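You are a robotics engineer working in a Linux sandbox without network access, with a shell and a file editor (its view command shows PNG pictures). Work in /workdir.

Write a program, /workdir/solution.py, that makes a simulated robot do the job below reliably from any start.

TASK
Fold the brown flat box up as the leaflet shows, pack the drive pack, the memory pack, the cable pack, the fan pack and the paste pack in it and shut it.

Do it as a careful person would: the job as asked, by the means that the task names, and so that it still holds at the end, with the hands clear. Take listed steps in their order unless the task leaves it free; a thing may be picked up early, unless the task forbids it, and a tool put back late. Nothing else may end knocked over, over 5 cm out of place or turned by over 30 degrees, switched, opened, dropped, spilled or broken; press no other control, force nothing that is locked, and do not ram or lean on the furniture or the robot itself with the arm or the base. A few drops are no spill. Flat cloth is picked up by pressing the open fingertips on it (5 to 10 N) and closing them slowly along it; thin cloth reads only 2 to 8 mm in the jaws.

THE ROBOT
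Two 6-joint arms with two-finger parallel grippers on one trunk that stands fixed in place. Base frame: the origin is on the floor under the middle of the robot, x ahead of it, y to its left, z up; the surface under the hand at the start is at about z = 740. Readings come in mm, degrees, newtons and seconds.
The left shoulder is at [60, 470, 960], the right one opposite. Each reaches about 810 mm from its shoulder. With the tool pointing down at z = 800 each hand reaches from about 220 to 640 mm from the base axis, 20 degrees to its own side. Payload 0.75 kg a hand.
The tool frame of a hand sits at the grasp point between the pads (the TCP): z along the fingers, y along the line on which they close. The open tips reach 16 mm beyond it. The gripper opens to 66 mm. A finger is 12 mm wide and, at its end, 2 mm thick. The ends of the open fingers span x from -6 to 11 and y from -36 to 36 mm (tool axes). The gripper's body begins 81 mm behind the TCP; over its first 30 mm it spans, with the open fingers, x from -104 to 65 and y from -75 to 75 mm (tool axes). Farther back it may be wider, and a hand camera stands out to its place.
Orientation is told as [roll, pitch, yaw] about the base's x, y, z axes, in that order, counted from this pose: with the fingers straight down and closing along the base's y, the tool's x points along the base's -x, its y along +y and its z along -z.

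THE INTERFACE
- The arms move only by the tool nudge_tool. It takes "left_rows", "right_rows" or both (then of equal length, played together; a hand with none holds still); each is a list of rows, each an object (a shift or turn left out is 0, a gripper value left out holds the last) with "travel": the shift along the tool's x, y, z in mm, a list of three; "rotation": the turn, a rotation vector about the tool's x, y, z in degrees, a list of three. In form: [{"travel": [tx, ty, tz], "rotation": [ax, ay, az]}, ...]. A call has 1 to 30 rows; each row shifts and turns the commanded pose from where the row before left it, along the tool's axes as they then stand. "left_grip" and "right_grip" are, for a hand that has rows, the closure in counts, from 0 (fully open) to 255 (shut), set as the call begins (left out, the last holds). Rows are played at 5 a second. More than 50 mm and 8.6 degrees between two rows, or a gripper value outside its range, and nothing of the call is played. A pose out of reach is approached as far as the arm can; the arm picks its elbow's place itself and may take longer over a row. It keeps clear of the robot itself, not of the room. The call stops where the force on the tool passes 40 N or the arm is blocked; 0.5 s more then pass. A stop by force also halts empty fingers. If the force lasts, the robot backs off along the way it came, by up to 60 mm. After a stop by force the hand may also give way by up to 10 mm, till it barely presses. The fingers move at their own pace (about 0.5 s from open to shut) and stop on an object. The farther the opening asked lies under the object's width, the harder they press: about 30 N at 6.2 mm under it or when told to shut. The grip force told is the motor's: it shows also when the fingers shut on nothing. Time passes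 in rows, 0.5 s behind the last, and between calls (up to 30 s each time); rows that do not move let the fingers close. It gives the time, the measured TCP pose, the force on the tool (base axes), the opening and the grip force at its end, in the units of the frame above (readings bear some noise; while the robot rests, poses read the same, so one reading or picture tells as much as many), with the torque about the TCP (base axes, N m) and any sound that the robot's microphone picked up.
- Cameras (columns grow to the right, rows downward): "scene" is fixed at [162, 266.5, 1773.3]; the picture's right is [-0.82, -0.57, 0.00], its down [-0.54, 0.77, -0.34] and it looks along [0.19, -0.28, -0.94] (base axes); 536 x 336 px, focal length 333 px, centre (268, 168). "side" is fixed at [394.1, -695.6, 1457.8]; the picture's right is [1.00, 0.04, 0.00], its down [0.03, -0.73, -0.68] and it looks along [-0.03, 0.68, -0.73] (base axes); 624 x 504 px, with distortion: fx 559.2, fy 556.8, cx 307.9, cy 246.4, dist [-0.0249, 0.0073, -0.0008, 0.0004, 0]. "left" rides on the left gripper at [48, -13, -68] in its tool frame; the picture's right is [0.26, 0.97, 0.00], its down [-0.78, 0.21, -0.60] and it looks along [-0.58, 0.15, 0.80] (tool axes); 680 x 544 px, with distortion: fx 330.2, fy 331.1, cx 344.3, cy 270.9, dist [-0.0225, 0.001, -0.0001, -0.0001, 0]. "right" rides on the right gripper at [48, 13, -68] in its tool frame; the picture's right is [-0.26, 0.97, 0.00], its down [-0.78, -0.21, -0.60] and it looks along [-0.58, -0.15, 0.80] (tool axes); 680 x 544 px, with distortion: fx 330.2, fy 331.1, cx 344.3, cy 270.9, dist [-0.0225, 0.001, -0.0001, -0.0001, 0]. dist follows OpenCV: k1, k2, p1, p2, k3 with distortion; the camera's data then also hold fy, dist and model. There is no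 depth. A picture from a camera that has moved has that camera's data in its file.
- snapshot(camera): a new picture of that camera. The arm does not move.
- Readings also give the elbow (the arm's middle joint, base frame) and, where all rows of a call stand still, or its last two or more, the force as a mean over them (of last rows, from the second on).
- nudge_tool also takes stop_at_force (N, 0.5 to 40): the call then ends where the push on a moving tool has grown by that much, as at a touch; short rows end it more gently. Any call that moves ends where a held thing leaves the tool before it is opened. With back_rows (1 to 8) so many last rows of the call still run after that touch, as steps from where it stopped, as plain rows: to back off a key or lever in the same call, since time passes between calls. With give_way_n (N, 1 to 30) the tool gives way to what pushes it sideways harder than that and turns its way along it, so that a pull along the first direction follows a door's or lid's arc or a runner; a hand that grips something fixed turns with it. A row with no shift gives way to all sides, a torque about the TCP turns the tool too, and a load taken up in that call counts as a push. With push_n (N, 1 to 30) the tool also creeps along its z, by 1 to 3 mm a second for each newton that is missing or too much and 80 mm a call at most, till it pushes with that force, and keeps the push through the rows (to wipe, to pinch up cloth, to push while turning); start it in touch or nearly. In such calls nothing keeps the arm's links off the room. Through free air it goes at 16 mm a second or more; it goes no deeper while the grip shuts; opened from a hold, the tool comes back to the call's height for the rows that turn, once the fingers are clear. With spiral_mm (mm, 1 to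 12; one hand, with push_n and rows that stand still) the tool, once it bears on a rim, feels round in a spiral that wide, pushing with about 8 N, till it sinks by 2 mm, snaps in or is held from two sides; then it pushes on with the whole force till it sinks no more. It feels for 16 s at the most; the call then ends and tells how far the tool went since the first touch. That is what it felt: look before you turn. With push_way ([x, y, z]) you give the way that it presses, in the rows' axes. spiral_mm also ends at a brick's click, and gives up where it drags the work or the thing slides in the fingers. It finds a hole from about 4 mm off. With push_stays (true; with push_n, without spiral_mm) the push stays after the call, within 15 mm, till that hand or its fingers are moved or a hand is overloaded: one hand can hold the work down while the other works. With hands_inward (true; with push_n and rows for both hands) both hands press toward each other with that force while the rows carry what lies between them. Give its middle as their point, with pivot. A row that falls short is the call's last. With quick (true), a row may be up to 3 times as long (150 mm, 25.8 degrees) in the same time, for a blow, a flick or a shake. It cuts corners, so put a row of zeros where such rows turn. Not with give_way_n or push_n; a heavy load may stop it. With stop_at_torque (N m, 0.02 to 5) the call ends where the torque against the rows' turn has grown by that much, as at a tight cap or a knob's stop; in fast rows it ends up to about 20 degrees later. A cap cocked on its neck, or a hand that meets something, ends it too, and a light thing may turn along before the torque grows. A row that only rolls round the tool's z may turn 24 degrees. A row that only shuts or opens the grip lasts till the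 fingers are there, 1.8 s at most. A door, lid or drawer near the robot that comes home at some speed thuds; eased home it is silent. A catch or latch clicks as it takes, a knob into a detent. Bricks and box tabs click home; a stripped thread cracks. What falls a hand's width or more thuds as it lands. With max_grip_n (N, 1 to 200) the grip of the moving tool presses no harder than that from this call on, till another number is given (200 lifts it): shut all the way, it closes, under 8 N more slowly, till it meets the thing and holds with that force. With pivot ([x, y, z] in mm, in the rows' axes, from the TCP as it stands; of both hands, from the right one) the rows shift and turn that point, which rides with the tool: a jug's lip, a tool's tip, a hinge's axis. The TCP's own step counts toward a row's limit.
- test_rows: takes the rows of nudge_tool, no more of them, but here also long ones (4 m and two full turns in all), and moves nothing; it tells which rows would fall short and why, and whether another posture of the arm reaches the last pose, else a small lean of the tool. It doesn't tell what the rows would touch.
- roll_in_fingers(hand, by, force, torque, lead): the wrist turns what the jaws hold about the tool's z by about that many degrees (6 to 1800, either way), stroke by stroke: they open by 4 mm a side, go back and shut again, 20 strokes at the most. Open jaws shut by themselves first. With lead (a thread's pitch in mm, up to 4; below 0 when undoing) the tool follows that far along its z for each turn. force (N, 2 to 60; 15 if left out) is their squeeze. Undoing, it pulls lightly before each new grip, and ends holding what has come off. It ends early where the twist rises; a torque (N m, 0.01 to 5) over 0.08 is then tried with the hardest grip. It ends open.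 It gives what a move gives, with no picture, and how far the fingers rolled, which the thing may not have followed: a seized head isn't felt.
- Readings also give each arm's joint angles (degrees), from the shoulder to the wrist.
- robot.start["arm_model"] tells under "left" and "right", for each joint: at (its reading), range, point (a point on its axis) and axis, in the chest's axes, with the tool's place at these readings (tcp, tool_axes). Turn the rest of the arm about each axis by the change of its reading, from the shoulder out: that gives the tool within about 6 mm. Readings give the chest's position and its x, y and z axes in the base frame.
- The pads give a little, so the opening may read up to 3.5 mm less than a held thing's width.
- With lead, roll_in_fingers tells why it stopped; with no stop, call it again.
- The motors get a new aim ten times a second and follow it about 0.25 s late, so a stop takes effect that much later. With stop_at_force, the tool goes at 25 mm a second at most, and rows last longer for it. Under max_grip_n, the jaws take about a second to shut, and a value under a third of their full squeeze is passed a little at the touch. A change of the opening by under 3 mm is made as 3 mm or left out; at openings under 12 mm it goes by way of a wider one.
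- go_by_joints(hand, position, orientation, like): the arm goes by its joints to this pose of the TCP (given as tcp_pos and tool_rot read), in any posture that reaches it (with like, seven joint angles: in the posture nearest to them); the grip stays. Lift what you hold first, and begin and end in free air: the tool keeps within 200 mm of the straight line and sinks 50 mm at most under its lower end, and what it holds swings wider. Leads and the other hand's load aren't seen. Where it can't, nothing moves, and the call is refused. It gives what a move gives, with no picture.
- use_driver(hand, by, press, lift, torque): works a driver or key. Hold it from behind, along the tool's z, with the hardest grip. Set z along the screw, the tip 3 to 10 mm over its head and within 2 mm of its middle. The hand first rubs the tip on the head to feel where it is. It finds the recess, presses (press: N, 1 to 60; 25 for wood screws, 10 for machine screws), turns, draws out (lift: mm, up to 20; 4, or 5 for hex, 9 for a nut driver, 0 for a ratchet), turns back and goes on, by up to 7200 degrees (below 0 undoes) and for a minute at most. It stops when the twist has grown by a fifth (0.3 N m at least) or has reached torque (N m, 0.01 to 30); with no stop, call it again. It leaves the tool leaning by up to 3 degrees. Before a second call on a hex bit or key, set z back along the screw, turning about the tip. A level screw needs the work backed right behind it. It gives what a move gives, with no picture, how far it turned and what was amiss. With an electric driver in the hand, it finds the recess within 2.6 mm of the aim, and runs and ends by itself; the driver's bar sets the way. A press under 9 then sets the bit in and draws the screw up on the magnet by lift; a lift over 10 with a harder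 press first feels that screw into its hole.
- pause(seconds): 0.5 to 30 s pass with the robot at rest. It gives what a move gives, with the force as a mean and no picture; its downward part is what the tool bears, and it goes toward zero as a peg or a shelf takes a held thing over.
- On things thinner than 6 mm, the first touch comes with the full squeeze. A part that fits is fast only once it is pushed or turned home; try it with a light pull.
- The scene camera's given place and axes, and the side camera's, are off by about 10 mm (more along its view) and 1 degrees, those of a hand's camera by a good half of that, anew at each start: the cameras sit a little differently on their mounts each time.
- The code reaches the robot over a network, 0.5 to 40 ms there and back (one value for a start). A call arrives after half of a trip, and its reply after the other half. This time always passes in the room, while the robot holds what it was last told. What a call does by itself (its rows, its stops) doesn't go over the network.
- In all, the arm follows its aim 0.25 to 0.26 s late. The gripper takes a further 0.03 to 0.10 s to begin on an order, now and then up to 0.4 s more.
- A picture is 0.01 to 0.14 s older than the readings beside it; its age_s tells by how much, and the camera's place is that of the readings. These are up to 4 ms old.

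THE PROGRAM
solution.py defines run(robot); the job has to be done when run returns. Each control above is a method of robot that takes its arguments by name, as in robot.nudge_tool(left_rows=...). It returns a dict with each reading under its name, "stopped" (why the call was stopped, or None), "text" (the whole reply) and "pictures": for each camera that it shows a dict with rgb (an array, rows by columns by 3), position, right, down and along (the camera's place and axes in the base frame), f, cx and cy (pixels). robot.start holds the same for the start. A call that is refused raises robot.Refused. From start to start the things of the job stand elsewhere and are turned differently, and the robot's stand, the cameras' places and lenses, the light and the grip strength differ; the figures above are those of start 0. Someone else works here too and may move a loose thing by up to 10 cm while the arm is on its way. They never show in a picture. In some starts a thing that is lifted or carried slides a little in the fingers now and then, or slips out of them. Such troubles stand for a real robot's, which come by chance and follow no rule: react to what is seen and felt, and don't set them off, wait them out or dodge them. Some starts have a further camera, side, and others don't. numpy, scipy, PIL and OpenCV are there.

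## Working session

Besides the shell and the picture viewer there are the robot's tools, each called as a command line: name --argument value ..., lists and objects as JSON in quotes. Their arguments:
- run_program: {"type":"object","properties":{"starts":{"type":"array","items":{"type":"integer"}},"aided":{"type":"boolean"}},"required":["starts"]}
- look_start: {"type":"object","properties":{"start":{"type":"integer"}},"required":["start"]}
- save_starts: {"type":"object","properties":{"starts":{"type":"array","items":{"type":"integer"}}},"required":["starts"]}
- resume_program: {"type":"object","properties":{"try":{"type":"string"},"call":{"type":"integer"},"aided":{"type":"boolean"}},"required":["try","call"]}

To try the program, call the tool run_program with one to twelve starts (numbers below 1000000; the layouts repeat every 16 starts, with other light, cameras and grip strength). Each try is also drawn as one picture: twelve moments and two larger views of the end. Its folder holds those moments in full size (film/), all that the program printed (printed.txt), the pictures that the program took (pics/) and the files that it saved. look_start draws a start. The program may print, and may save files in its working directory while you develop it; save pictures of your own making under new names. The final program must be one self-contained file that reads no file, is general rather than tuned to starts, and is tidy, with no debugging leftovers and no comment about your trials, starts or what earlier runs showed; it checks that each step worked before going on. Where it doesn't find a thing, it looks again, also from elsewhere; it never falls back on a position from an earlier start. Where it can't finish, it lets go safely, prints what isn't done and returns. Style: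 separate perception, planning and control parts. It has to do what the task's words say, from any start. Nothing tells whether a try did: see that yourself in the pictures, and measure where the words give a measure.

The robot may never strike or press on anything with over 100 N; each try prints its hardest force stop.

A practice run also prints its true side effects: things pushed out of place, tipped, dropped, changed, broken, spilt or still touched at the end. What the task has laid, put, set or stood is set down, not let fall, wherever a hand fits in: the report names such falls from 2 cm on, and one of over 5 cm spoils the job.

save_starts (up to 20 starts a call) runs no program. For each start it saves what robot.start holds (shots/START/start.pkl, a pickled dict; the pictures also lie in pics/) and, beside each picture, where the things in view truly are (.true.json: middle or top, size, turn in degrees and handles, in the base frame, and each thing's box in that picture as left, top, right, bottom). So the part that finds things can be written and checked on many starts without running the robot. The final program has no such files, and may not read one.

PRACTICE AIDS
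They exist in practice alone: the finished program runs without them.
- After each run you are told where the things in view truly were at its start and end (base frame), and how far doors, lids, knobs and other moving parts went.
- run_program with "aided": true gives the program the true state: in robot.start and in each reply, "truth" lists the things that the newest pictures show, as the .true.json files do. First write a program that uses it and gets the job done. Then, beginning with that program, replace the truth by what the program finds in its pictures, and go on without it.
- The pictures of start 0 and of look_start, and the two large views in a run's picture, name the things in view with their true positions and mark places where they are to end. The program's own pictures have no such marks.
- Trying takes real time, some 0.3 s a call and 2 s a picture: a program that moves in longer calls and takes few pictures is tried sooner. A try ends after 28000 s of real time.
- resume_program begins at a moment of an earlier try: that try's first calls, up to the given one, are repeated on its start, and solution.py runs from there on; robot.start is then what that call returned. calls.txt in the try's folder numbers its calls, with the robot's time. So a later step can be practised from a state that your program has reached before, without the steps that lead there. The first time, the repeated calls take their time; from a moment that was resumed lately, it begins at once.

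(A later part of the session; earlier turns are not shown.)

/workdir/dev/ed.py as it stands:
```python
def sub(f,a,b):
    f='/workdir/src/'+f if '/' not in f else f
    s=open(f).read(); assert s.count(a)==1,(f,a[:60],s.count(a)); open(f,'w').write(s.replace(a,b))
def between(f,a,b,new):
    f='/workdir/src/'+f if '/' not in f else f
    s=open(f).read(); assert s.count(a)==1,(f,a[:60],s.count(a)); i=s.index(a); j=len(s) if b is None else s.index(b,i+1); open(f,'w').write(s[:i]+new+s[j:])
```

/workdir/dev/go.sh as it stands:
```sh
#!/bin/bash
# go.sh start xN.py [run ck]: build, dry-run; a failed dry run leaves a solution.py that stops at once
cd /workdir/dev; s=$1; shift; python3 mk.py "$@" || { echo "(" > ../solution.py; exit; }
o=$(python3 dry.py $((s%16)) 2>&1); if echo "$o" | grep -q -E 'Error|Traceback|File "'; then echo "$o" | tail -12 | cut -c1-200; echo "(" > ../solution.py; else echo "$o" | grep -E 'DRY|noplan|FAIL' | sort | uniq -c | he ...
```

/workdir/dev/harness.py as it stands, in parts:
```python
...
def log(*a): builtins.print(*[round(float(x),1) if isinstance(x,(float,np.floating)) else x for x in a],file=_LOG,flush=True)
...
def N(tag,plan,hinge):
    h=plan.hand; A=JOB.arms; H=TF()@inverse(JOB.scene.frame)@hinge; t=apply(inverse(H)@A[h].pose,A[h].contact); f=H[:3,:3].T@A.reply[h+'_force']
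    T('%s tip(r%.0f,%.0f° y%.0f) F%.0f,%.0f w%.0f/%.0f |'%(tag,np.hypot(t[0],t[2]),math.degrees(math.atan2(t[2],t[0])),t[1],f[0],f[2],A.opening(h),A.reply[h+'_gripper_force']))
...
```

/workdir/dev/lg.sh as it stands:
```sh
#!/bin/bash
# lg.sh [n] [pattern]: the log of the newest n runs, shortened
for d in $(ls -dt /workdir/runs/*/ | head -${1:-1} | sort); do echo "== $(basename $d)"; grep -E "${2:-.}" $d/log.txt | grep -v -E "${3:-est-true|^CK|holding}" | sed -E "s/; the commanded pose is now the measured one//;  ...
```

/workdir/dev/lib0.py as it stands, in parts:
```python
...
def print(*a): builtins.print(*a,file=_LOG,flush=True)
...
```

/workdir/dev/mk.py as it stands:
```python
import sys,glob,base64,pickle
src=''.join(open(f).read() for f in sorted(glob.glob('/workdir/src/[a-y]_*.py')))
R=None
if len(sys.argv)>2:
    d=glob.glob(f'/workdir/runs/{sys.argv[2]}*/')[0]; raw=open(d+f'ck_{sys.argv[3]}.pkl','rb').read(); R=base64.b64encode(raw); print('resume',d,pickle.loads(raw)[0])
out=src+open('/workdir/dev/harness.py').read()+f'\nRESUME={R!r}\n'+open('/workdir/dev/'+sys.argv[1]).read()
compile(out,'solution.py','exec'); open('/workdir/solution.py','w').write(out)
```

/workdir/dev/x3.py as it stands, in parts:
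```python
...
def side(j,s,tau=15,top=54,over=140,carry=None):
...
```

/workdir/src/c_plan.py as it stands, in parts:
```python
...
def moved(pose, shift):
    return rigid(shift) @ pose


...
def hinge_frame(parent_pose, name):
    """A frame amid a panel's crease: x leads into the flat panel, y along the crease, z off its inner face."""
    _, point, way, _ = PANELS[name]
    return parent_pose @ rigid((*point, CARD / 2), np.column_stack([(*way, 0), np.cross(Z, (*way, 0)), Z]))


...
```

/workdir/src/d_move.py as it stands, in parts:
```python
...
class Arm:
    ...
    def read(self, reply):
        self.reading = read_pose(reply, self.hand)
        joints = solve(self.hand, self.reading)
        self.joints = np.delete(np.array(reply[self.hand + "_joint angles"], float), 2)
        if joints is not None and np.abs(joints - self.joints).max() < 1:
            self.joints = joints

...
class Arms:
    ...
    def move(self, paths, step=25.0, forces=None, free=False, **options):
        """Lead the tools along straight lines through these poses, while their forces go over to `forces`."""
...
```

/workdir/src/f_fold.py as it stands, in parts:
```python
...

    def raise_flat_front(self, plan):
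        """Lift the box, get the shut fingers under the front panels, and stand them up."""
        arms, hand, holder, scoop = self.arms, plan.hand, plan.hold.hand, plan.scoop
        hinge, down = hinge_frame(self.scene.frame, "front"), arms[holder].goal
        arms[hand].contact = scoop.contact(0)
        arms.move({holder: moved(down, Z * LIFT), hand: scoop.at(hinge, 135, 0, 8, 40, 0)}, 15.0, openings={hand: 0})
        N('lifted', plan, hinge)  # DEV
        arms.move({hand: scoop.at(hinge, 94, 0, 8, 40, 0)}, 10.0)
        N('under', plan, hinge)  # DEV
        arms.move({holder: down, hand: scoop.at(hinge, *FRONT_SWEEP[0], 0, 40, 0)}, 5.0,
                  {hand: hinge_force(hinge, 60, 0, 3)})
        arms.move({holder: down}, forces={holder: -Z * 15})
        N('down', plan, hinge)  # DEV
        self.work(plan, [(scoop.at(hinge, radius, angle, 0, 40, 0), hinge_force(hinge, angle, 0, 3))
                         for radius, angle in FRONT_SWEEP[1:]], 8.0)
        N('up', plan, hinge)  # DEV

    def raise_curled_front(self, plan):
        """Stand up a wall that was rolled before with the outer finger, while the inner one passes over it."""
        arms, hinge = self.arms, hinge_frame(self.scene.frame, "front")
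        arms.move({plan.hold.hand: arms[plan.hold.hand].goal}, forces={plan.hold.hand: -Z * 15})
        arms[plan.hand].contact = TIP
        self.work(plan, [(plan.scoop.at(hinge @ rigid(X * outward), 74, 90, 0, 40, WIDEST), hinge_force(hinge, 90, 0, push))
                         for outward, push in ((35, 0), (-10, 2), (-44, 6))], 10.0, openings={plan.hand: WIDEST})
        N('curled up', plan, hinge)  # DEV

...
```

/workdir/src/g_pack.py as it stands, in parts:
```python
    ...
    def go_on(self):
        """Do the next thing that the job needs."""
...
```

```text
truly, parts that move: brown flat box left lid wing turns from 90 (shut) to 0 (open) degrees: 0 at the start, 0 to 162.6 on the way, 95.2 at the end; brown flat box lid turns from 90 (shut) to 0 (open) degrees: 0 at the start, -2.7 to 94.2 on the way, 94.2 at the end; brown flat box left back ear turns from 90 (shut) to 0 (open) degrees: 0 at the start, -66.6 to 165.2 on the way, 93.5 at the end; brown flat box lid flap turns from 90 (shut) to 0 (open) degrees: 0 at the start, 0 to 105.9 on the way, 85.7 at the end; brown flat box back wall turns from 90 (shut) to 0 (open) degrees: -0 at the start, -0 to 90.6 on the way, 88.1 at the end; brown flat box front wall turns from 90 (shut) to 0 (open) degrees: -0 at the start, -0 to 90.5 on the way, 89.5 at the end; brown flat box left front ear turns from 90 (shut) to 0 (open) degrees: -0 at the start, -62.9 to 151.8 on the way, 89.6 at the end; brown flat box wall top turns from 90 (shut) to 0 (open) degrees: -0 at the start, -0 to 97.9 on the way, 80.8 at the end

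start 51: the program ran to its end; ended at 927 s after 601 calls; force stops 0; side effects: none; picture: runs/063_start51/film.png
truly, at the start (base frame, mm): brown flat box middle [399.0, 32.0, 741.0], turned 180.0 degrees; drive pack middle [537.0, 287.0, 748.0], turned -121.0 degrees; brown flat box inside top [399.0, 31.0, 743.0], turned 180.0 degrees; memory pack middle [330.0, 287.0, 748.0], turned -91.0 degrees; cable pack middle [495.0, -413.0, 749.0], turned 92.0 degrees; fan pack middle [388.0, -441.0, 749.0], turned -61.0 degrees; paste pack middle [354.0, 369.0, 749.0], turned -84.0 degrees; brown flat box wall top middle [399.0, 176.0, 741.0], turned to -0.0 degrees (shut 90.0, open 0.0); brown flat box front wall middle [399.0, 146.0, 741.0], turned to -0.0 degrees (shut 90.0, open 0.0); brown flat box inner wall middle [399.0, 205.0, 741.0], turned to -0.0 degrees (shut 90.0, open 0.0); brown flat box right front ear middle [271.0, 145.0, 741.0], turned to -0.0 degrees (shut 90.0, open 0.0); brown flat box left front ear middle [527.0, 145.0, 741.0], turned to -0.0 degrees (shut 90.0, open 0.0); brown flat box right side middle [271.0, 32.0, 741.0], turned to 0.0 degrees (shut 90.0, open 0.0); brown flat box right lid wing middle [281.0, -192.0, 741.0], turned to 0.0 degrees (shut 90.0, open 0.0); brown flat box right back ear middle [271.0, -80.0, 741.0], turned to 0.0 degrees (shut 90.0, open 0.0); brown flat box lid middle [399.0, -189.0, 741.0], turned to 0.0 degrees (shut 90.0, open 0.0)
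truly, at the end (base frame, mm): brown flat box middle [408.0, -5.0, 741.0], turned 174.0 degrees; drive pack middle [402.0, -16.0, 751.0], turned -6.0 degrees; brown flat box inside top [407.0, -7.0, 743.0], turned 174.0 degrees; memory pack middle [350.0, 5.0, 751.0], turned -6.0 degrees; cable pack middle [462.0, -13.0, 752.0], turned -7.0 degrees; fan pack middle [354.0, 0.0, 768.0], turned 174.0 degrees; paste pack middle [411.0, 4.0, 769.0], turned -7.0 degrees; brown flat box right lid wing middle [314.0, 1.0, 772.0], turned to 99.0 degrees (shut 90.0, open 0.0); brown flat box right side middle [306.0, 5.0, 768.0], turned to 89.8 degrees (shut 90.0, open 0.0); brown flat box lid middle [407.0, -12.0, 793.0], turned to 92.9 degrees (shut 90.0, open 0.0); brown flat box right front ear middle [344.0, 85.0, 768.0], turned to 89.6 degrees (shut 90.0, open 0.0); brown flat box right back ear middle [327.0, -79.0, 768.0], turned to 94.2 degrees (shut 90.0, open 0.0); brown flat box wall top middle [416.0, 78.0, 795.0], turned to 79.5 degrees (shut 90.0, open 0.0); brown flat box lid flap middle [415.0, 70.0, 769.0], turned to 87.0 degrees (shut 90.0, open 0.0); brown flat box inner wall middle [416.0, 74.0, 770.0], turned to 99.6 degrees (shut 90.0, open 0.0); brown flat box front wall middle [416.0, 81.0, 768.0], turned to 89.6 degrees (shut 90.0, open 0.0)
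truly, parts that move: brown flat box wall top turns from 90 (shut) to 0 (open) degrees: -0 at the start, -0 to 97.5 on the way, 79.5 at the end; brown flat box front wall turns from 90 (shut) to 0 (open) degrees: -0 at the start, -0 to 90.5 on the way, 89.6 at the end; brown flat box inner wall turns from 90 (shut) to 0 (open) degrees: -0 at the start, -0 to 110.5 on the way, 99.6 at the end; brown flat box right front ear turns from 90 (shut) to 0 (open) degrees: -0 at the start, -62.3 to 150.3 on the way, 89.6 at the end; brown flat box left front ear turns from 90 (shut) to 0 (open) degrees: -0 at the start, -65.3 to 150.9 on the way, 89.7 at the end; brown flat box right side turns from 90 (shut) to 0 (open) degrees: 0 at the start, 0 to 156 on the way, 89.8 at the end; brown flat box right lid wing turns from 90 (shut) to 0 (open) degrees: 0 at the start, 0 to 169.4 on the way, 99 at the end; brown flat box right back ear turns from 90 (shut) to 0 (open) degrees: 0 at the start, -62.2 to 166.5 on the way, 94.2 at the end

start 52: the program ran to its end; ended at 924 s after 590 calls; force stops 0; side effects: none; picture: runs/063_start52/film.png
truly, at the start (base frame, mm): brown flat box middle [464.0, -95.0, 741.0], turned -5.0 degrees; drive pack middle [498.0, 401.0, 748.0], turned -138.0 degrees; brown flat box inside top [464.0, -94.0, 743.0], turned -5.0 degrees; memory pack middle [316.0, 278.0, 748.0], turned -121.0 degrees; cable pack middle [511.0, -416.0, 749.0], turned 41.0 degrees; fan pack middle [403.0, -420.0, 749.0], turned 151.0 degrees; paste pack middle [371.0, 415.0, 749.0], turned 127.0 degrees; brown flat box left side middle [336.0, -83.0, 741.0], turned to 0.0 degrees (shut 90.0, open 0.0); brown flat box left front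 ear middle [326.0, -195.0, 741.0], turned to -0.0 degrees (shut 90.0, open 0.0); brown flat box left back ear middle [347.0, 29.0, 741.0], turned to 0.0 degrees (shut 90.0, open 0.0); brown flat box left lid wing middle [368.0, 139.0, 741.0], turned to 0.0 degrees (shut 90.0, open 0.0); brown flat box front wall middle [453.0, -208.0, 741.0], turned to -0.0 degrees (shut 90.0, open 0.0); brown flat box wall top middle [450.0, -238.0, 741.0], turned to -0.0 degrees (shut 90.0, open 0.0); brown flat box lid flap middle [495.0, 228.0, 741.0], turned to 0.0 degrees (shut 90.0, open 0.0); brown flat box back wall middle [475.0, 17.0, 741.0], turned to -0.0 degrees (shut 90.0, open 0.0); brown flat box lid middle [485.0, 125.0, 741.0], turned to 0.0 degrees (shut 90.0, open 0.0)
truly, at the end (base frame, mm): brown flat box middle [428.0, -75.0, 741.0], turned 3.0 degrees; drive pack middle [425.0, -75.0, 751.0], turned -177.0 degrees; brown flat box inside top [428.0, -73.0, 743.0], turned 3.0 degrees; memory pack middle [372.0, -84.0, 751.0], turned 3.0 degrees; cable pack middle [483.0, -74.0, 752.0], turned 2.0 degrees; fan pack middle [376.0, -75.0, 768.0], turned 3.0 degrees; paste pack middle [430.0, -79.0, 769.0], turned -176.0 degrees; brown flat box left lid wing middle [333.0, -76.0, 771.0], turned to 95.6 degrees (shut 90.0, open 0.0); brown flat box left side middle [326.0, -80.0, 768.0], turned to 89.9 degrees (shut 90.0, open 0.0); brown flat box lid middle [427.0, -69.0, 791.0], turned to 93.9 degrees (shut 90.0, open 0.0); brown flat box left back ear middle [352.0, 2.0, 768.0], turned to 95.5 degrees (shut 90.0, open 0.0); brown flat box left front ear middle [360.0, -162.0, 768.0], turned to 89.6 degrees (shut 90.0, open 0.0); brown flat box wall top middle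 [432.0, -158.0, 795.0], turned to 81.0 degrees (shut 90.0, open 0.0); brown flat box back wall middle [424.0, 12.0, 768.0], turned to 88.4 degrees (shut 90.0, open 0.0); brown flat box inner wall middle [431.0, -155.0, 769.0], turned to 98.1 degrees (shut 90.0, open 0.0); brown flat box lid flap middle [431.0, -150.0, 766.0], turned to 86.1 degrees (shut 90.0, open 0.0)
truly, parts that move: brown flat box left side turns from 90 (shut) to 0 (open) degrees: 0 at the start, 0 to 154.6 on the way, 89.9 at the end; brown flat box left front ear turns from 90 (shut) to 0 (open) degrees: -0 at the start, -57.6 to 148 on the way, 89.6 at the end; brown flat box left back ear turns from 90 (shut) to 0 (open) degrees: 0 at the start, -57.5 to 166.7 on the way, 95.5 at the end; brown flat box left lid wing turns from 90 (shut) to 0 (open) degrees: 0 at the start, 0 to 163.3 on the way, 95.6 at the end; brown flat box front wall turns from 90 (shut) to 0 (open) degrees: -0 at the start, -0 to 90.5 on the way, 89.5 at the end; brown flat box wall top turns from 90 (shut) to 0 (open) degrees: -0 at the start, -0 to 97.1 on the way, 81 at the end; brown flat box lid flap turns from 90 (shut) to 0 (open) degrees: 0 at the start, 0 to 116.6 on the way, 86.1 at the end; brown flat box back wall turns from 90 (shut) to 0 (open) degrees: -0 at the start, -0.4 to 90.7 on the way, 88.4 at the end

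start 53: the program ran to its end; ended at 880 s after 591 calls; force stops 0; side effects: none; picture: runs/063_start53/film.png
truly, at the start (base frame, mm): brown flat box middle [406.0, -84.0, 741.0], turned 2.0 degrees; drive pack middle [571.0, 293.0, 748.0], turned -98.0 degrees; brown flat box inside top [406.0, -83.0, 743.0], turned 2.0 degrees; memory pack middle [321.0, 487.0, 748.0], turned -166.0 degrees; cable pack middle [466.0, -355.0, 749.0], turned 71.0 degrees; fan pack middle [361.0, -370.0, 749.0], turned 34.0 degrees; paste pack middle [540.0, 454.0, 749.0], turned -137.0 degrees; brown flat box left side middle [278.0, -89.0, 741.0], turned to 0.0 degrees (shut 90.0, open 0.0); brown flat box left front ear middle [283.0, -202.0, 741.0], turned to -0.0 degrees (shut 90.0, open 0.0); brown flat box front wall middle [411.0, -198.0, 741.0], turned to -0.0 degrees (shut 90.0, open 0.0); brown flat box wall top middle [412.0, -227.0, 741.0], turned to -0.0 degrees (shut 90.0, open 0.0); brown flat box lid flap middle [394.0, 240.0, 741.0], turned to 0.0 degrees (shut 90.0, open 0.0); brown flat box left back ear middle [274.0, 23.0, 741.0], turned to 0.0 degrees (shut 90.0, open 0.0); brown flat box back wall middle [402.0, 29.0, 741.0], turned to -0.0 degrees (shut 90.0, open 0.0); brown flat box inner wall middle [413.0, -257.0, 741.0], turned to -0.0 degrees (shut 90.0, open 0.0); brown flat box right side middle [534.0, -80.0, 741.0], turned to 0.0 degrees (shut 90.0, open 0.0)
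truly, at the end (base frame, mm): brown flat box middle [422.0, -74.0, 741.0], turned 0.0 degrees; drive pack middle [424.0, -78.0, 751.0], turned -180.0 degrees; brown flat box inside top [422.0, -73.0, 743.0], turned 0.0 degrees; memory pack middle [366.0, -80.0, 751.0], turned 1.0 degrees; cable pack middle [478.0, -73.0, 752.0], turned -1.0 degrees; fan pack middle [372.0, -72.0, 768.0], turned 0.0 degrees; paste pack middle [422.0, -70.0, 769.0], turned -179.0 degrees; brown flat box left lid wing middle [327.0, -71.0, 771.0], turned to 94.2 degrees (shut 90.0, open 0.0); brown flat box left side middle [321.0, -75.0, 768.0], turned to 89.8 degrees (shut 90.0, open 0.0); brown flat box lid middle [422.0, -68.0, 791.0], turned to 93.9 degrees (shut 90.0, open 0.0); brown flat box left back ear middle [349.0, 5.0, 768.0], turned to 95.3 degrees (shut 90.0, open 0.0); brown flat box left front ear middle [351.0, -158.0, 768.0], turned to 89.6 degrees (shut 90.0, open 0.0); brown flat box wall top middle [423.0, -158.0, 795.0], turned to 80.4 degrees (shut 90.0, open 0.0); brown flat box inner wall middle [423.0, -154.0, 770.0], turned to 98.7 degrees (shut 90.0, open 0.0); brown flat box lid flap middle [423.0, -150.0, 766.0], turned to 86.0 degrees (shut 90.0, open 0.0); brown flat box front wall middle [423.0, -161.0, 768.0], turned to 89.5 degrees (shut 90.0, open 0.0)
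truly, parts that move: brown flat box left side turns from 90 (shut) to 0 (open) degrees: 0 at the start, 0 to 153.8 on the way, 89.8 at the end; brown flat box left front ear turns from 90 (shut) to 0 (open) degrees: -0 at the start, -55 to 150.3 on the way, 89.6 at the end; brown flat box front wall turns from 90 (shut) to 0 (open) degrees: -0 at the start, -0 to 90.5 on the way, 89.5 at the end; brown flat box wall top turns from 90 (shut) to 0 (open) degrees: -0 at the start, -0 to 97.5 on the way, 80.4 at the end; brown flat box lid flap turns from 90 (shut) to 0 (open) degrees: 0 at the start, 0 to 106.6 on the way, 86 at the end; brown flat box left back ear turns from 90 (shut) to 0 (open) degrees: 0 at the start, -55 to 164.9 on the way, 95.3 at the end; brown flat box back wall turns from 90 (shut) to 0 (open) degrees: -0 at the start, -0 to 90.6 on the way, 88.4 at the end; brown flat box inner wall turns from 90 (shut) to 0 (open) degrees: -0 at the start, -0 to 111.2 on the way, 98.7 at the end
```

```bash
cd /workdir; W=150 dev/lg.sh 12 'FAILED|GIVEN|NOFIT|stopped|Error|ROUTE.* -|DONE' zzz | grep -v 'left the tool' | uniq -c
```

```text
      1 == 063_start42
      1 DONE 896.1 602 178
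      1 == 063_start43
      1 DONE 909.5 604 177
      1 == 063_start44
      1 DONE 952.0 637 190
      1 == 063_start45
      1  !! 324 ['stopped in row 3 (right hand): the force on the tool passed its limit at 48 N ']
      1 FAILED: the arms were stopped (stopped in row 3 (right hand): the force on the tool passed its limit at 48 N )
      1 GIVEN UP rolling the front wall
      1 == 063_start46
      1 FAILED: the fingers closed to 0.0 mm at the drive pack
      1 FAILED: the left hand's fingers closed to 0.0 mm
      1 DONE 990.3 647 197
      1 == 063_start47
      1  !! 141 ['stopped in row 3 (left hand): the force on the tool passed its limit at 40 N ']
      1 FAILED: the arms were stopped (stopped in row 3 (left hand): the force on the tool passed its limit at 40 N )
      1 DONE 983.7 640 191
      1 == 063_start48
      1 DONE 990.0 630 190
      1 == 063_start49
      1 DONE 985.8 652 183
      1 == 063_start50
      1 DONE 922.1 605 179
      1 == 063_start51
      1 DONE 926.8 601 182
      1 == 063_start52
      1 DONE 923.7 590 177
      1 == 063_start53
      1 DONE 879.9 591 175
```

```bash
cd /workdir && sed -n '/>> rolling/,$p' runs/063_start45/log.txt | sed -E 's/ [-+b](bear|wing)=[-0-9]+//g; s/the commanded pose.*//' | grep -v -E "^CK" | cut -c1-170 | head -100
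```

```text
>> rolling the front wall worth 30.6
right room 20.0 pen 0.0 hold side+ 14.9 4.3
[302]   look est-true [-2.6 -1.2 -0.3] mf 0.000 m 0.29/372
[306]   look est-true [-2.9 -0.7 -0.5] mf 0.000 m 0.25/297
[307] lifted tip(r141,3° y2) F1,4 w0/16 | (409, -44, 759, 6, 8) bwall=2 -fear=88 +fear=88 +side=78
[308] under tip(r111,2° y2) F4,4 w0/16 | (412, -37, 758, 5, 9) bwall=2 -fear=88 +fear=88 +side=78
[310] down tip(r106,16° y3) F3,-7 w0/17 | (418, -30, 742, 2, 0) bwall=2 fwall=14 innerwall=8 -fear=88 +fear=88 +side=83 walltop=9
[311] up tip(r88,80° y-4) F5,2 w0/16 | (418, -30, 741, 2, 0) bwall=2 fwall=78 innerwall=6 -fear=88 -side=87 +fear=88 +side=83 walltop=7
[312] roll tip(r27,107° y5) F9,5 w24/0 | (418, -30, 741, 2, 0) bwall=2 fwall=91 innerwall=12 -fear=96 -side=87 +fear=93 +side=83 walltop=15
[313] roll tip(r32,153° y4) F2,8 w50/2 | (418, -30, 741, 2, 0) bwall=2 fwall=91 innerwall=13 -fear=96 -side=87 +fear=96 +side=83 walltop=52
[314] roll tip(r30,-170° y3) F5,11 w51/2 | (418, -30, 741, 2, 0) bwall=2 fwall=91 innerwall=49 -fear=94 -side=87 +fear=97 +side=84 walltop=54
[315] roll tip(r35,-140° y1) F2,6 w40/2 | (418, -30, 741, 2, 0) bwall=2 fwall=90 innerwall=78 -fear=90 -side=87 +fear=92 +side=86 walltop=56
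[316] roll tip(r39,-124° y-1) F3,5 w32/2 | (418, -31, 741, 2, 0) bwall=2 fwall=88 innerwall=92 -fear=89 -side=87 +fear=89 +side=86 walltop=58
[317] low tip(r2,91° y-16) F7,8 w30/2 | (418, -35, 741, 4, 0) bwall=2 fwall=89 innerwall=101 -fear=90 -side=87 +fear=90 +side=87 walltop=56
[319] shut tip(r12,26° y-13) F0,-1 w12/21 | (420, -37, 744, 5, 1) bwall=1 fwall=90 innerwall=121 -fear=90 -side=88 +fear=90 +side=89 walltop=58
[320] rocked tip(r9,28° y-12) F-7,-5 w9/22 | (420, -37, 743, 5, 1) bwall=1 fwall=90 innerwall=120 -fear=90 -side=88 +fear=90 +side=89 walltop=59
[323] dragged tip(r7,4° y-12) F7,29 w9/14 | (420, -38, 741, 5, 0) bwall=1 fwall=90 innerwall=119 -fear=90 -side=88 +fear=90 +side=89 walltop=60
  !! 324 ['stopped in row 3 (right hand): the force on the tool passed its limit at 48 N (the readings are from after the stop); 
FAILED: the arms were stopped (stopped in row 3 (right hand): the force on the tool passed its limit at 48 N (the readings are from after the stop); 
[324] failed (421, -38, 741, 5, 0) bwall=1 fwall=90 innerwall=119 -fear=90 -side=88 +fear=90 +side=89 walltop=60
[333] t=520 SURVEY [420 -51   5] e [-3.5  0.9 -0.3] mf 0.001 m 0.30/496 front=50(52) ridge=52(32) inner=52(70) fe+=81 fe-=92(88)
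>> rolling the front wall worth 30.8
right room 20.0 pen 1.2 hold side- 16.6 1.5
[337]   look est-true [-4.8 -0.5 -0.2] mf 0.000 m 0.24/290
[341]   look est-true [-3.8 -0.2 -0.3] mf 0.000 m 0.28/244
[343] curled up tip(r56,112° y20) F7,3 w66/1 | (421, -52, 741, 5, 0) bwall=2 fwall=88 innerwall=70 -fear=89 -side=86 +fear=89 +side=89 walltop=32
[344] roll tip(r33,-163° y18) F4,6 w50/1 | (422, -50, 741, 6, 0) bwall=2 fwall=79 innerwall=81 -fear=90 -side=87 +fear=89 +side=89 walltop=37
  !! 345 ['stopped in row 5 (right hand): the held thing left the tool; 
[346] roll tip(r35,-146° y19) F3,2 w39/0 | (422, -50, 741, 6, 0) bwall=2 fwall=84 innerwall=92 -fear=89 -side=88 +fear=89 +side=89 walltop=39
[347] roll tip(r35,-133° y20) F4,4 w31/1 | (422, -49, 741, 6, 0) bwall=2 fwall=87 innerwall=99 -fear=89 -side=88 +fear=89 +side=89 walltop=43
[348] low tip(r12,138° y18) F5,3 w31/1 | (422, -49, 741, 6, 0) bwall=2 fwall=89 innerwall=109 -fear=90 -side=88 +fear=90 +side=89 walltop=48
[350] shut tip(r13,93° y20) F-6,-1 w10/20 | (422, -48, 745, 6, 2) bwall=2 fwall=91 innerwall=121 -fear=90 -side=90 +fear=90 +side=89 walltop=58
[351] rocked tip(r13,99° y20) F-6,-4 w9/17 | (422, -48, 745, 6, 2) bwall=2 fwall=90 innerwall=120 -fear=90 -side=90 +fear=90 +side=89 walltop=59
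[356] dragged tip(r2,-178° y21) F-1,18 w9/12 | (421, -50, 741, 5, 0) bwall=2 fwall=90 innerwall=119 -fear=90 -side=89 +fear=90 +side=89 walltop=60
[357] dragged tip(r2,-176° y21) F2,26 w9/12 | (421, -50, 741, 5, 0) bwall=2 fwall=90 innerwall=119 -fear=90 -side=89 +fear=90 +side=89 walltop=60
[360] over tip(r62,94° y21) F-0,-6 w31/1 | (420, -51, 752, 5, 6) bwall=3 fwall=81 innerwall=84 -fear=89 -side=92 +fear=89 +side=89 walltop=38
[362] pressed tip(r55,100° y22) F-3,24 w0/17 | (420, -51, 741, 5, 0) bwall=1 fwall=55 innerwall=82 -fear=94 -side=88 +fear=88 +side=89 walltop=37
[370] t=570 SURVEY [417 -51   5] e [-2.9 -0.7 -0.5] mf 0.000 m 0.33/450 front=50(49) ridge=48(34) inner=56(71) fe+=89 fe-=90(86)
>> move for rolling the front wall [417.1 -50.7   4.5] -> [418. -20.   7.] 37.2
carry right side- [417.1 -50.7   4.5] -> [418. -20.   7.] 20.0 0.0
[373]   look est-true [-3.8 -1.1 -0.8] mf 0.000 m 0.19/250
[384] t=592 SURVEY [419 -21   6] e [-2.3 -1.1  0.3] mf 0.000 m 0.28/505 ridge=49(34) inner=56(71)
>> rolling the front wall worth 33.6
right room 20.0 pen 1.2 hold side- 16.4 1.5
[388]   look est-true [-2.2 -2.3  0.3] mf 0.009 m 0.21/357
[394]   look est-true [-2.4 -1.6  0.4] mf 0.000 m 0.27/264
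[396] curled up tip(r62,112° y20) F9,4 w66/1 | (422, -19, 741, 7, 0) bwall=1 fwall=90 innerwall=71 -fear=91 -side=86 +fear=90 +side=89 walltop=34
[397] roll tip(r31,-169° y17) F3,6 w50/1 | (423, -16, 741, 8, 0) bwall=1 fwall=76 innerwall=78 -fear=90 -side=87 +fear=89 +side=89 walltop=37
  !! 398 ['stopped in row 6 (right hand): the held thing left the tool; 
[399] roll tip(r36,-143° y18) F1,5 w39/1 | (423, -15, 741, 8, 0) bwall=1 fwall=83 innerwall=93 -fear=89 -side=89 +fear=89 +side=89 walltop=40
[400] roll tip(r38,-127° y17) F4,3 w32/0 | (423, -15, 741, 8, 0) bwall=1 fwall=87 innerwall=102 -fear=89 -side=88 +fear=89 +side=89 walltop=45
[401] low tip(r11,161° y13) F7,3 w30/1 | (422, -16, 741, 8, 0) bwall=1 fwall=89 innerwall=108 -fear=90 -side=88 +fear=90 +side=89 walltop=47
[403] shut tip(r12,120° y12) F-7,-2 w25/21 | (422, -16, 748, 8, 4) bwall=2 fwall=90 innerwall=131 -fear=90 -side=91 +fear=90 +side=89 walltop=28
[404] rocked tip(r8,108° y12) F-7,-6 w10/18 | (422, -17, 748, 8, 4) bwall=2 fwall=90 innerwall=123 -fear=90 -side=90 +fear=90 +side=89 walltop=55
[406] shut tip(r12,96° y18) F-7,-1 w10/21 | (422, -17, 747, 8, 3) bwall=2 fwall=90 innerwall=122 -fear=90 -side=90 +fear=90 +side=90 walltop=58
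[407] rocked tip(r11,101° y19) F-5,-5 w9/20 | (421, -18, 747, 7, 3) bwall=2 fwall=90 innerwall=121 -fear=90 -side=90 +fear=90 +side=90 walltop=59
[411] dragged tip(r2,175° y19) F0,24 w9/13 | (421, -18, 741, 7, 0) bwall=2 fwall=90 innerwall=119 -fear=90 -side=90 +fear=90 +side=90 walltop=60
[412] dragged tip(r2,177° y19) F-2,29 w9/13 | (421, -18, 741, 7, 0) bwall=2 fwall=90 innerwall=119 -fear=90 -side=90 +fear=90 +side=90 walltop=60
[415] over tip(r64,91° y20) F-0,-5 w31/0 | (421, -18, 747, 7, 3) bwall=2 fwall=76 innerwall=81 -fear=89 -side=89 +fear=89 +side=90 walltop=35
[417] pressed tip(r54,94° y18) F-3,28 w0/17 | (421, -18, 741, 7, 0) bwall=1 fwall=53 innerwall=84 -fear=92 -side=88 +fear=88 +side=90 walltop=36
[425] t=646 SURVEY [416 -19   7] e [-2.5 -0.4 -0.5] mf 0.000 m 0.32/459 front=50(50) ridge=53(34) inner=57(76) fe+=91 fe-=89(88)
>> rolling the front wall worth 37.2
right room 20.0 pen 1.2 hold side- 20.0 1.5
[429]   look est-true [-2.4 -1.8 -0.4] mf 0.000 m 0.29/262
[436]   look est-true [-3.2 -1.8 -0.3] mf 0.000 m 0.26/242
[438] curled up tip(r61,112° y19) F7,2 w66/0 | (420, -19, 742, 7, 0) bwall=1 fwall=90 innerwall=76 -fear=90 -side=87 +fear=90 +side=90 walltop=34
[439] roll tip(r29,-171° y18) F3,6 w51/1 | (421, -16, 741, 8, 0) bwall=1 fwall=74 innerwall=80 -fear=90 -side=87 +fear=89 +side=90 walltop=36
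  !! 440 ['stopped in row 6 (right hand): the held thing left the tool; 
[441] roll tip(r35,-144° y18) F3,6 w39/1 | (421, -16, 741, 8, 0) bwall=1 fwall=83 innerwall=97 -fear=89 -side=89 +fear=89 +side=90 walltop=35
[442] roll tip(r38,-125° y18) F5,4 w31/1 | (421, -16, 741, 8, 0) bwall=1 fwall=87 innerwall=106 -fear=89 -side=89 +fear=89 +side=90 walltop=42
[443] low tip(r7,159° y13) F6,2 w31/1 | (421, -16, 742, 8, 0) bwall=1 fwall=89 innerwall=113 -fear=90 -side=89 +fear=90 +side=90 walltop=46
[445] shut tip(r11,92° y14) F-7,0 w11/22 | (422, -15, 748, 9, 3) bwall=2 fwall=91 innerwall=122 -fear=90 -side=90 +fear=90 +side=90 walltop=57
[446] rocked tip(r10,107° y15) F-10,-3 w9/22 | (421, -17, 748, 8, 3) bwall=2 fwall=90 innerwall=121 -fear=90 -side=90 +fear=90 +side=90 walltop=59
[449] dragged tip(r3,174° y15) F7,22 w9/13 | (421, -18, 741, 8, 0) bwall=2 fwall=90 innerwall=119 -fear=90 -side=90 +fear=90 +side=90 walltop=60
[450] dragged tip(r2,174° y15) F7,29 w9/13 | (421, -17, 741, 8, 0) bwall=2 fwall=90 innerwall=119 -fear=90 -side=90 +fear=90 +side=90 walltop=60
[453] over tip(r63,91° y18) F-1,-4 w31/0 | (421, -18, 741, 7, 0) bwall=1 fwall=56 innerwall=77 -fear=87 -side=86 +fear=88 +side=90 walltop=34
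[455] pressed tip(r54,94° y17) F-3,28 w0/17 | (421, -18, 741, 7, 0) bwall=1 fwall=52 innerwall=84 -fear=92 -side=88 +fear=88 +side=90 walltop=36
[463] t=695 SURVEY [418 -19   7] e [-3.3 -1.   0. ] mf 0.000 m 0.32/455 front=48(48) ridge=54(34) inner=56(76) fe+=90 fe-=89(87)
GIVEN UP rolling the front wall
```

```bash
cd /workdir && cat > dev/tf.py <<'EOF'
import glob,re,sys
for d in sorted(glob.glob('/workdir/runs/'+sys.argv[1]+'*')):
    L=open(d+'/log.txt').read().split('>> rolling')[1:]
    for part in L[:int(sys.argv[2]) if len(sys.argv)>2 else 1]:
        part=part.split('SURVEY')[0]; h=re.search(r'hold side(.)',part)
        if not h: continue
        h=h[1]; o='+-'[h=='+']; out=[]
        for l in part.split('\n'):
            m=re.match(r'\[\d+\] (up|roll|low|shut|rocked|curled up|dragged|pressed|seated|nipped) ',l)
            if m:
                g=lambda k:(re.search(re.escape(k)+r'=(-?\d+)',l) or [0,'?'])[1]
                out.append(f"h{g(h+'side')} o{g(o+'side')}" if m[1]=='up' else f"{m[1][0]}{g('walltop')}/{g('innerwall')}")
            if 'click' in l: out.append('CLICK')
        print(d[-11:],h,' '.join(out))
EOF
python3 dev/tf.py '06[0-3]'
```

```text
060_start16 - h88 o86 r22/13 r54/13 r88/13 r97/18 r98/32 l98/56 s71/101 r69/112 d78/102 CLICK d80/100 p86/94
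060_start17 - h88 o86 r12/9 r42/13 r81/13 r97/30 r97/49 l96/64 s68/110 r71/109 CLICK d80/100 d80/100 p80/99
060_start19 + h88 o86 r18/12 r50/13 r85/13 r97/17 r98/30 l98/57 s69/105 r68/112 d74/106 CLICK d80/100 p87/92
060_start21 - h87 o87 r20/13 r52/13 r85/13 r97/15 r98/31 l98/56 s69/111 r69/111 d76/105 CLICK d80/100 p80/99
060_start22 - h88 o86 r22/13 r52/13 r88/13 r96/19 r97/34 l97/57 s70/110 r69/111 d75/105 CLICK d80/100 p80/99
060_start24 - h88 o84 r14/12 r43/13 r87/13 r97/32 r97/48 l96/64 s70/110 r70/110 CLICK d80/100 d80/100 p80/99
060_start25 - h88 o85 r23/13 r53/13 r86/13 r98/26 r97/42 l97/54 s76/92 r68/112 d76/105 CLICK d80/100 p85/94
062_start26 - h87 o88 r17/12 r48/13 r85/14 r95/33 r97/47 l96/63 s70/110 r69/111 CLICK d80/100 d80/100
062_start28 - h88 o87 r17/12 r49/13 r82/13 r97/19 r95/39 l97/60 s70/102 r69/111 d75/105 CLICK d80/100 p80/99
062_start29 - h87 o86 r17/12 r50/13 r85/14 r97/19 r96/37 l97/57 s70/102 r69/111 d75/105 d78/102 p78/101
062_start30 - h87 o86 r19/12 r50/13 r90/13 r98/32 r97/42 l97/58 s80/84 r70/110 d78/102 CLICK d80/100 p81/98
062_start31 - h87 o87 r28/11 r52/13 r89/13 r97/31 r97/48 l96/64 s70/110 r70/110 CLICK d80/100 d80/100
062_start32 - h88 o86 r23/11 r54/13 r87/13 r96/17 r98/30 l97/58 s83/80 r69/111 d76/104 d79/102 CLICK p80/99
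062_start34 - h88 o87 r25/13 r38/12
062_start39 - h87 o86 r20/12 r50/13 r84/14 r93/21 r97/32 l97/59 s70/110 r69/111 d74/106 d79/101 CLICK p81/98
063_start42 - h87 o87 r20/13 r52/13 r87/13 r97/17 r98/33 l97/56 s69/106 r69/111 d75/105 CLICK d80/100
063_start43 - h88 o88 r19/12 r51/13 r88/13 r97/30 r97/45 l97/57 s78/88 r70/110 d75/105 CLICK d80/100
063_start44 - h88 o87 r20/13 r53/13 r85/13 r98/26 r98/40 l97/61 s70/110 r70/111 d78/102 d78/102 CLICK p85/95
063_start45 + h83 o87 r15/12 r52/13 r54/49 r56/78 r58/92 l56/101 s58/121 r59/120 d60/119
063_start46 - h87 o87 r19/13 r49/13 r88/13 r96/19 r97/34 l97/58 s87/74 r75/96 s74/96 r70/110 d77/103 d78/103 CLICK p80/99
063_start47 - h88 o87 r20/13 r53/13 r85/13 r96/14 r98/25 l97/56 s86/76 r70/110 d78/103 d79/101 CLICK p81/98
063_start48 - h88 o88 r21/13 r55/13 r86/13 r98/30 r97/40 l97/57 s83/80 r70/110 d76/104 CLICK d80/100
063_start49 - h88 o86 r13/10 r53/13 r88/13 r97/31 r96/42 l96/57 s68/109 r69/111 d78/102 CLICK d80/100
063_start50 - h88 o89 r22/13 r55/13 r86/13 r97/17 r98/32 l98/58 s70/110 r69/111 d75/105 CLICK d80/100
063_start51 + h87 o87 r17/12 r48/13 r84/13 r97/30 r98/45 l97/62 s70/110 r70/110 CLICK d80/100
063_start52 - h88 o87 r17/12 r52/13 r86/13 r97/30 r96/42 l97/56 s69/106 r69/111 d74/106 d80/101 CLICK p80/99
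063_start53 - h87 o88 r21/13 r52/13 r86/13 r96/19 r98/33 l97/58 s70/110 r69/111 d75/105 d80/100 CLICK
```

```bash
cd /workdir && sed -n '1,/>> rolling/p' runs/063_start45/log.txt | grep -E "SURVEY|>>|over |ear tip" | sed -E 's/ [-+b](bear|wing|wall)=[-0-9]+//g; s/ mf [0-9.]+ m [0-9./]+//' | cut -c1-150 | tail -32; for s in 42 43 44 46 47 51; do grep -E "^\[[0-9]+\] (lifted|under tip|up tip)" runs/063_start$s/log.txt | sed -E 's/ [-+b](bear|wing|wall|fear)=[-0-9]+//g' | head -3 | cut -c1-150; done
```

```text
>> move for bending the sides [364.5 -11.5  15.1] -> [418.  55.  14.] None
[90] t=142 SURVEY [416  54  16] e [-5.9  0.6  0.2] 
>> bending the sides worth 13.0
[125] t=196 SURVEY [423  44  18] e [-3.5  0.1 -0.2] side+=21 fe+=-0 be+=-1 side-=45(46) fe-=1(-0) be-=-2(0)
>> raising side+ worth 14.8
[137] over 8 tip(r35,141° y60) F8,10 w66/0 | (428, 45, 741, 18, 0) -side=46 lid=-1 +fear=-8 +side=139
[138] over 13 tip(r35,144° y60) F13,12 w66/0 | (427, 45, 741, 18, 0) -side=46 lid=-1 +fear=-17 +side=143
[139] over 18 tip(r35,147° y60) F12,16 w66/0 | (427, 45, 741, 18, 0) -side=46 lid=-1 +fear=-25 +side=146
[148] t=235 SURVEY [424  44  18] e [-2.6 -1.   0.2] side+=89 fe+=-30 be+=-34
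>> raising side- worth 16.5
[162] over 8 tip(r32,142° y2) F19,22 w66/0 | (430, 45, 741, 19, 0) -fear=-34 -side=149 lid=-1 +side=91
[171] t=280 SURVEY [426  44  19] e [-2.7 -0.8 -0.5] side-=93(92) fe-=-38(-38) be-=-39(-38)
>> move for folding front ear+ [426.3  44.2  18.5] -> [418. -45.   7.] None
[185] t=303 SURVEY [417 -46   7] e [-3.  -0.8 -0.4] 
>> folding front ear+ worth 28.2
[200] ear tip(r40,135° y-11) F6,8 w0/17 | (418, -44, 741, 7, 0) -side=92 +fear=151 +side=87
[209] t=341 SURVEY [413 -45   7] e [-3.7 -0.8 -0.4] fe+=78
>> folding front ear- worth 30.4
[221] ear tip(r42,144° y17) F1,-1 w0/17 | (415, -45, 741, 6, 0) -fear=151 -side=87 +fear=88
[230] t=374 SURVEY [412 -45   6] e [-2.6 -0.4  0.2] fe-=91(88)
>> folding back ear+ worth 28.3
[245] ear tip(r42,143° y14) F9,8 w0/18 | (415, -46, 742, 6, 0) -fear=88 +fear=88 +side=88
[254] t=406 SURVEY [410 -48   6] e [-3.2 -0.7  0. ] be+=92
>> folding back ear- worth 16.3
[268] ear tip(r45,162° y-14) F10,-5 w0/17 | (412, -47, 742, 6, 0) -fear=88 -side=87 +fear=88
[277] t=444 SURVEY [410 -48   6] e [-2.2 -0.9 -0.1] be-=81(98)
>> folding back ear- worth 30.7
[289] ear tip(r41,152° y-17) F10,-3 w0/17 | (412, -47, 741, 6, 0) -fear=88 -side=87
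[298] t=475 SURVEY [409 -48   6] e [-2.5 -0.7 -0.2] be-=98(98)
>> rolling the front wall worth 30.6
[248] lifted tip(r135,3° y28) F1,4 w0/24 | (419, -44, 763, 7, 10) -side=77
[249] under tip(r108,3° y29) F5,4 w0/25 | (419, -41, 763, 8, 11) fwall=1 -side=77
[252] up tip(r87,89° y23) F4,1 w0/24 | (419, -40, 741, 9, 0) fwall=85 innerwall=6 -side=87 +side=87 walltop=6
[258] lifted tip(r130,3° y31) F1,4 w0/22 | (418, -48, 763, 6, 10) fwall=1 -side=78
[259] under tip(r105,3° y32) F5,4 w0/22 | (418, -45, 763, 7, 10) fwall=1 -side=78
[262] up tip(r87,89° y23) F5,4 w0/22 | (419, -40, 741, 8, 0) fwall=84 innerwall=6 -side=88 +side=88 walltop=7
[232] lifted tip(r138,3° y13) F2,4 w0/26 | (414, -41, 763, 7, 10) -side=77
[233] under tip(r107,4° y10) F4,4 w0/26 | (416, -38, 762, 8, 10) fwall=1 -side=77
[236] up tip(r89,88° y5) F5,2 w0/26 | (414, -36, 741, 8, 0) fwall=84 innerwall=6 -side=88 +side=87 walltop=7
[290] lifted tip(r138,3° y32) F2,4 w0/16 | (414, -42, 760, 1, 10) -side=77
[291] under tip(r110,3° y29) F5,3 w0/15 | (415, -38, 760, 3, 10) fwall=1 -side=78
[294] up tip(r88,86° y21) F6,3 w0/16 | (418, -36, 741, 4, 0) fwall=83 innerwall=6 -side=87 +side=87 walltop=7
[302] lifted tip(r142,3° y32) F0,3 w0/20 | (429, -42, 763, 7, 10) -side=78
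[303] under tip(r119,3° y34) F4,3 w0/21 | (429, -38, 763, 8, 10) fwall=1 -side=78
[306] up tip(r91,84° y27) F4,2 w0/20 | (430, -37, 741, 9, 0) fwall=84 innerwall=6 -side=88 +side=87 walltop=9
[264] lifted tip(r139,3° y-30) F0,3 w0/26 | (421, 47, 764, 175, 11) fwall=1 +side=76
[265] under tip(r110,4° y-28) F4,3 w0/26 | (423, 44, 764, 174, 11) fwall=1 +side=76
[268] up tip(r87,84° y-21) F4,1 w0/26 | (423, 41, 741, 173, 0) fwall=83 innerwall=5 -side=87 +side=87 walltop=6
```

```bash
cd /workdir && cat > /tmp/e.py <<'EOF'
exec(open('/workdir/dev/ed.py').read())
sub('f_fold.py','''        arms.move({holder: down}, forces={holder: -Z * 15})
        N('down', plan, hinge)  # DEV
''','''        self.hold_upright(plan.hold)
        N('down', plan, hinge)  # DEV
''')
sub('f_fold.py','''        arms.move({plan.hold.hand: arms[plan.hold.hand].goal}, forces={plan.hold.hand: -Z * 15})
''','''        self.hold_upright(plan.hold)
''')
sub('f_fold.py','''    def raise_flat_front(self, plan):''','''    def hold_upright(self, hold):
        """Press the pinched side down and lean it inward, so that its ear lies low enough for the wall to roll over it."""
        pinch, inward = self.arms[hold.hand].goal, -hinge_frame(self.scene.frame, hold.wall)[:3, 0]
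        self.arms.move({hold.hand: pinch}, forces={hold.hand: -Z * 15})
        self.arms.move({hold.hand: moved(pinch, inward * 4)}, 2.0, {hold.hand: inward * 4 - Z * 15})

    def raise_flat_front(self, plan):''')
EOF
python3 /tmp/e.py; cat dev/y3.py; grep -B1 ">> rolling" runs/063_start45/log.txt | head -5
cat > dev/y3.py <<'EOF'
def main(j):
    j.doubtful=None
    try: j.go_on()
    except Failed as e: log('FAILED',e)
EOF
dev/go.sh 45 y3.py 063_start45 $(grep -B1 ">> rolling" runs/063_start45/log.txt | head -1 | cut -d' ' -f2)
```

```text
_at=Job.attempt
Job.attempt=lambda s,title,most: _at(s,title,1 if title.startswith('shutting') else min(most,2))
def main(j):
    try: j.work_through(); log('DONE',SPY.clock,SPY.n,SPY.pics)
    except GivenUp as e: log('GIVEN UP',e)
CK 11 298
>> rolling the front wall worth 30.6
--
CK 13 333
>> rolling the front wall worth 30.8
resume /workdir/runs/063_start45/ 298
built
```

resume_program --try "063_start45" --call 298 --aided true

```text
start 45: the program ran to its end; ended at 510 s after 27 calls; force stops 1, the hardest at 49 N; side effects: flat box is still touched; flat box front is still touched; flat box inner is still touched; flat box right side is still touched; picture: runs/064_start45/film.png
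truly, at the start (base frame, mm): brown flat box middle [369.0, -12.0, 741.0], turned 15.0 degrees; drive pack middle [549.0, 269.0, 748.0], turned 71.0 degrees; brown flat box inside top [368.0, -11.0, 743.0], turned 15.0 degrees; memory pack middle [262.0, 401.0, 748.0], turned -110.0 degrees; cable pack middle [526.0, -467.0, 749.0], turned 130.0 degrees; fan pack middle [375.0, -380.0, 749.0], turned 14.0 degrees; paste pack middle [463.0, 424.0, 749.0], turned -145.0 degrees; brown flat box left front ear middle [274.0, -154.0, 741.0], turned to -0.0 degrees (shut 90.0, open 0.0); brown flat box front wall middle [398.0, -122.0, 741.0], turned to -0.0 degrees (shut 90.0, open 0.0); brown flat box wall top middle [406.0, -151.0, 741.0], turned to -0.0 degrees (shut 90.0, open 0.0); brown flat box inner wall middle [413.0, -179.0, 741.0], turned to -0.0 degrees (shut 90.0, open 0.0); brown flat box left side middle [245.0, -45.0, 741.0], turned to 0.0 degrees (shut 90.0, open 0.0); brown flat box lid middle [311.0, 202.0, 741.0], turned to 0.0 degrees (shut 90.0, open 0.0); brown flat box back wall middle [339.0, 97.0, 741.0], turned to -0.0 degrees (shut 90.0, open 0.0); brown flat box left lid wing middle [197.0, 174.0, 741.0], turned to 0.0 degrees (shut 90.0, open 0.0); brown flat box right lid wing middle [424.0, 235.0, 741.0], turned to 0.0 degrees (shut 90.0, open 0.0)
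truly, at the end (base frame, mm): brown flat box middle [412.0, -39.0, 741.0], turned 6.0 degrees; drive pack middle [625.0, 326.0, 748.0], turned 75.0 degrees; brown flat box inside top [412.0, -37.0, 743.0], turned 6.0 degrees; memory pack middle [325.0, 475.0, 748.0], turned -88.0 degrees; cable pack middle [526.0, -467.0, 749.0], turned 130.0 degrees; fan pack middle [375.0, -380.0, 749.0], turned 14.0 degrees; paste pack middle [449.0, 500.0, 749.0], turned -86.0 degrees; brown flat box front wall middle [421.0, -125.0, 768.0], turned to 90.2 degrees (shut 90.0, open 0.0); brown flat box inner wall middle [420.0, -118.0, 770.0], turned to 100.9 degrees (shut 90.0, open 0.0); brown flat box right side middle [514.0, -29.0, 768.0], turned to 88.7 degrees (shut 90.0, open 0.0); brown flat box wall top middle [420.0, -121.0, 795.0], turned to 79.4 degrees (shut 90.0, open 0.0); brown flat box right back ear middle [477.0, 49.0, 769.0], turned to 94.3 degrees (shut 90.0, open 0.0); brown flat box right front ear middle [493.0, -114.0, 769.0], turned to 89.8 degrees (shut 90.0, open 0.0); brown flat box left front ear middle [348.0, -129.0, 768.0], turned to 89.8 degrees (shut 90.0, open 0.0); brown flat box left side middle [311.0, -48.0, 768.0], turned to 90.0 degrees (shut 90.0, open 0.0); brown flat box back wall middle [401.0, 74.0, 742.0], turned to 1.5 degrees (shut 90.0, open 0.0)
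truly, parts that move: brown flat box left front ear turns from 90 (shut) to 0 (open) degrees: -0 at the start, -71.1 to 150.8 on the way, 89.8 at the end; brown flat box front wall turns from 90 (shut) to 0 (open) degrees: -0 at the start, -0 to 90.6 on the way, 90.2 at the end; brown flat box wall top turns from 90 (shut) to 0 (open) degrees: -0 at the start, -0.1 to 97.3 on the way, 79.4 at the end; brown flat box inner wall turns from 90 (shut) to 0 (open) degrees: -0 at the start, -0 to 108.8 on the way, 100.9 at the end; brown flat box left side turns from 90 (shut) to 0 (open) degrees: 0 at the start, 0 to 158.7 on the way, 90 at the end; brown flat box lid turns from 90 (shut) to 0 (open) degrees: 0 at the start, -1.8 to 0 on the way, -1.8 at the end; brown flat box back wall turns from 90 (shut) to 0 (open) degrees: -0 at the start, -0 to 15.4 on the way, 1.5 at the end; brown flat box left lid wing turns from 90 (shut) to 0 (open) degrees: 0 at the start, 0 to 0.1 on the way, 0 at the end
```

```bash
cd /workdir && sed -E 's/ [-+b](bear|wing|wall)=[-0-9]+//g; s/the commanded pose.*//' runs/064_start45/log.txt | cut -c1-160
```

```text
CK 11 298
>> rolling the front wall worth 30.6
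right room 20.0 pen 0.0 hold side+ 14.9 4.3
[302]   look est-true [-2.6 -1.4 -0.3] mf 0.001 m 0.29/377
[306]   look est-true [-2.7 -1.3 -0.5] mf 0.000 m 0.25/294
[307] lifted tip(r140,3° y0) F1,3 w0/16 | (409, -44, 760, 6, 9) -fear=88 +fear=88 +side=78
[308] under tip(r110,2° y-1) F4,4 w0/16 | (413, -37, 758, 5, 9) fwall=1 -fear=88 +fear=88 +side=78
[311] down tip(r106,15° y-0) F3,-6 w0/15 | (417, -30, 741, 3, 0) fwall=14 innerwall=8 -fear=88 +fear=88 +side=90 walltop=9
[312] up tip(r88,79° y-8) F5,3 w0/16 | (417, -30, 741, 3, 0) fwall=77 innerwall=6 -fear=88 -side=87 +fear=89 +side=90 walltop=7
[313] roll tip(r28,114° y-0) F9,4 w24/0 | (416, -30, 741, 3, 0) fwall=90 innerwall=12 -fear=90 -side=87 +fear=90 +side=90 walltop=21
[314] roll tip(r31,157° y-1) F2,8 w51/2 | (415, -29, 741, 2, 0) fwall=90 innerwall=13 -fear=91 -side=87 +fear=91 +side=89 walltop=56
[315] roll tip(r30,-163° y-1) F4,6 w51/2 | (415, -29, 741, 2, 0) fwall=88 innerwall=12 -fear=90 -side=90 +fear=90 +side=89 walltop=93
[316] roll tip(r38,-142° y-2) F3,8 w39/1 | (414, -32, 741, 3, 0) fwall=88 innerwall=32 -fear=90 -side=90 +fear=90 +side=90 walltop=97
[317] roll tip(r41,-127° y-4) F3,5 w31/1 | (413, -34, 741, 4, 0) fwall=88 innerwall=47 -fear=90 -side=90 +fear=90 +side=90 walltop=97
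[318] low tip(r3,133° y-10) F4,7 w31/4 | (412, -37, 741, 5, 0) fwall=89 innerwall=59 -fear=90 -side=90 +fear=90 +side=90 walltop=96
[320] shut tip(r7,46° y-10) F1,3 w20/18 | (413, -39, 742, 6, 0) fwall=91 innerwall=99 -fear=92 -side=90 +fear=92 +side=90 walltop=72
[321] rocked tip(r8,25° y-9) F-5,-4 w9/22 | (413, -38, 742, 6, 0) fwall=90 innerwall=109 -fear=90 -side=90 +fear=90 +side=90 walltop=71
[324] dragged tip(r7,4° y-9) F12,31 w9/13 | (412, -39, 741, 6, 0) fwall=90 innerwall=101 -fear=90 -side=90 +fear=90 +side=89 walltop=79
  !! 325 ['stopped in row 3 (right hand): the force on the tool passed its limit at 49 N (the readings are from after the stop); 
FAILED the arms were stopped (stopped in row 3 (right hand): the force on the tool passed its limit at 49 N (the readings are from after the stop); 
```

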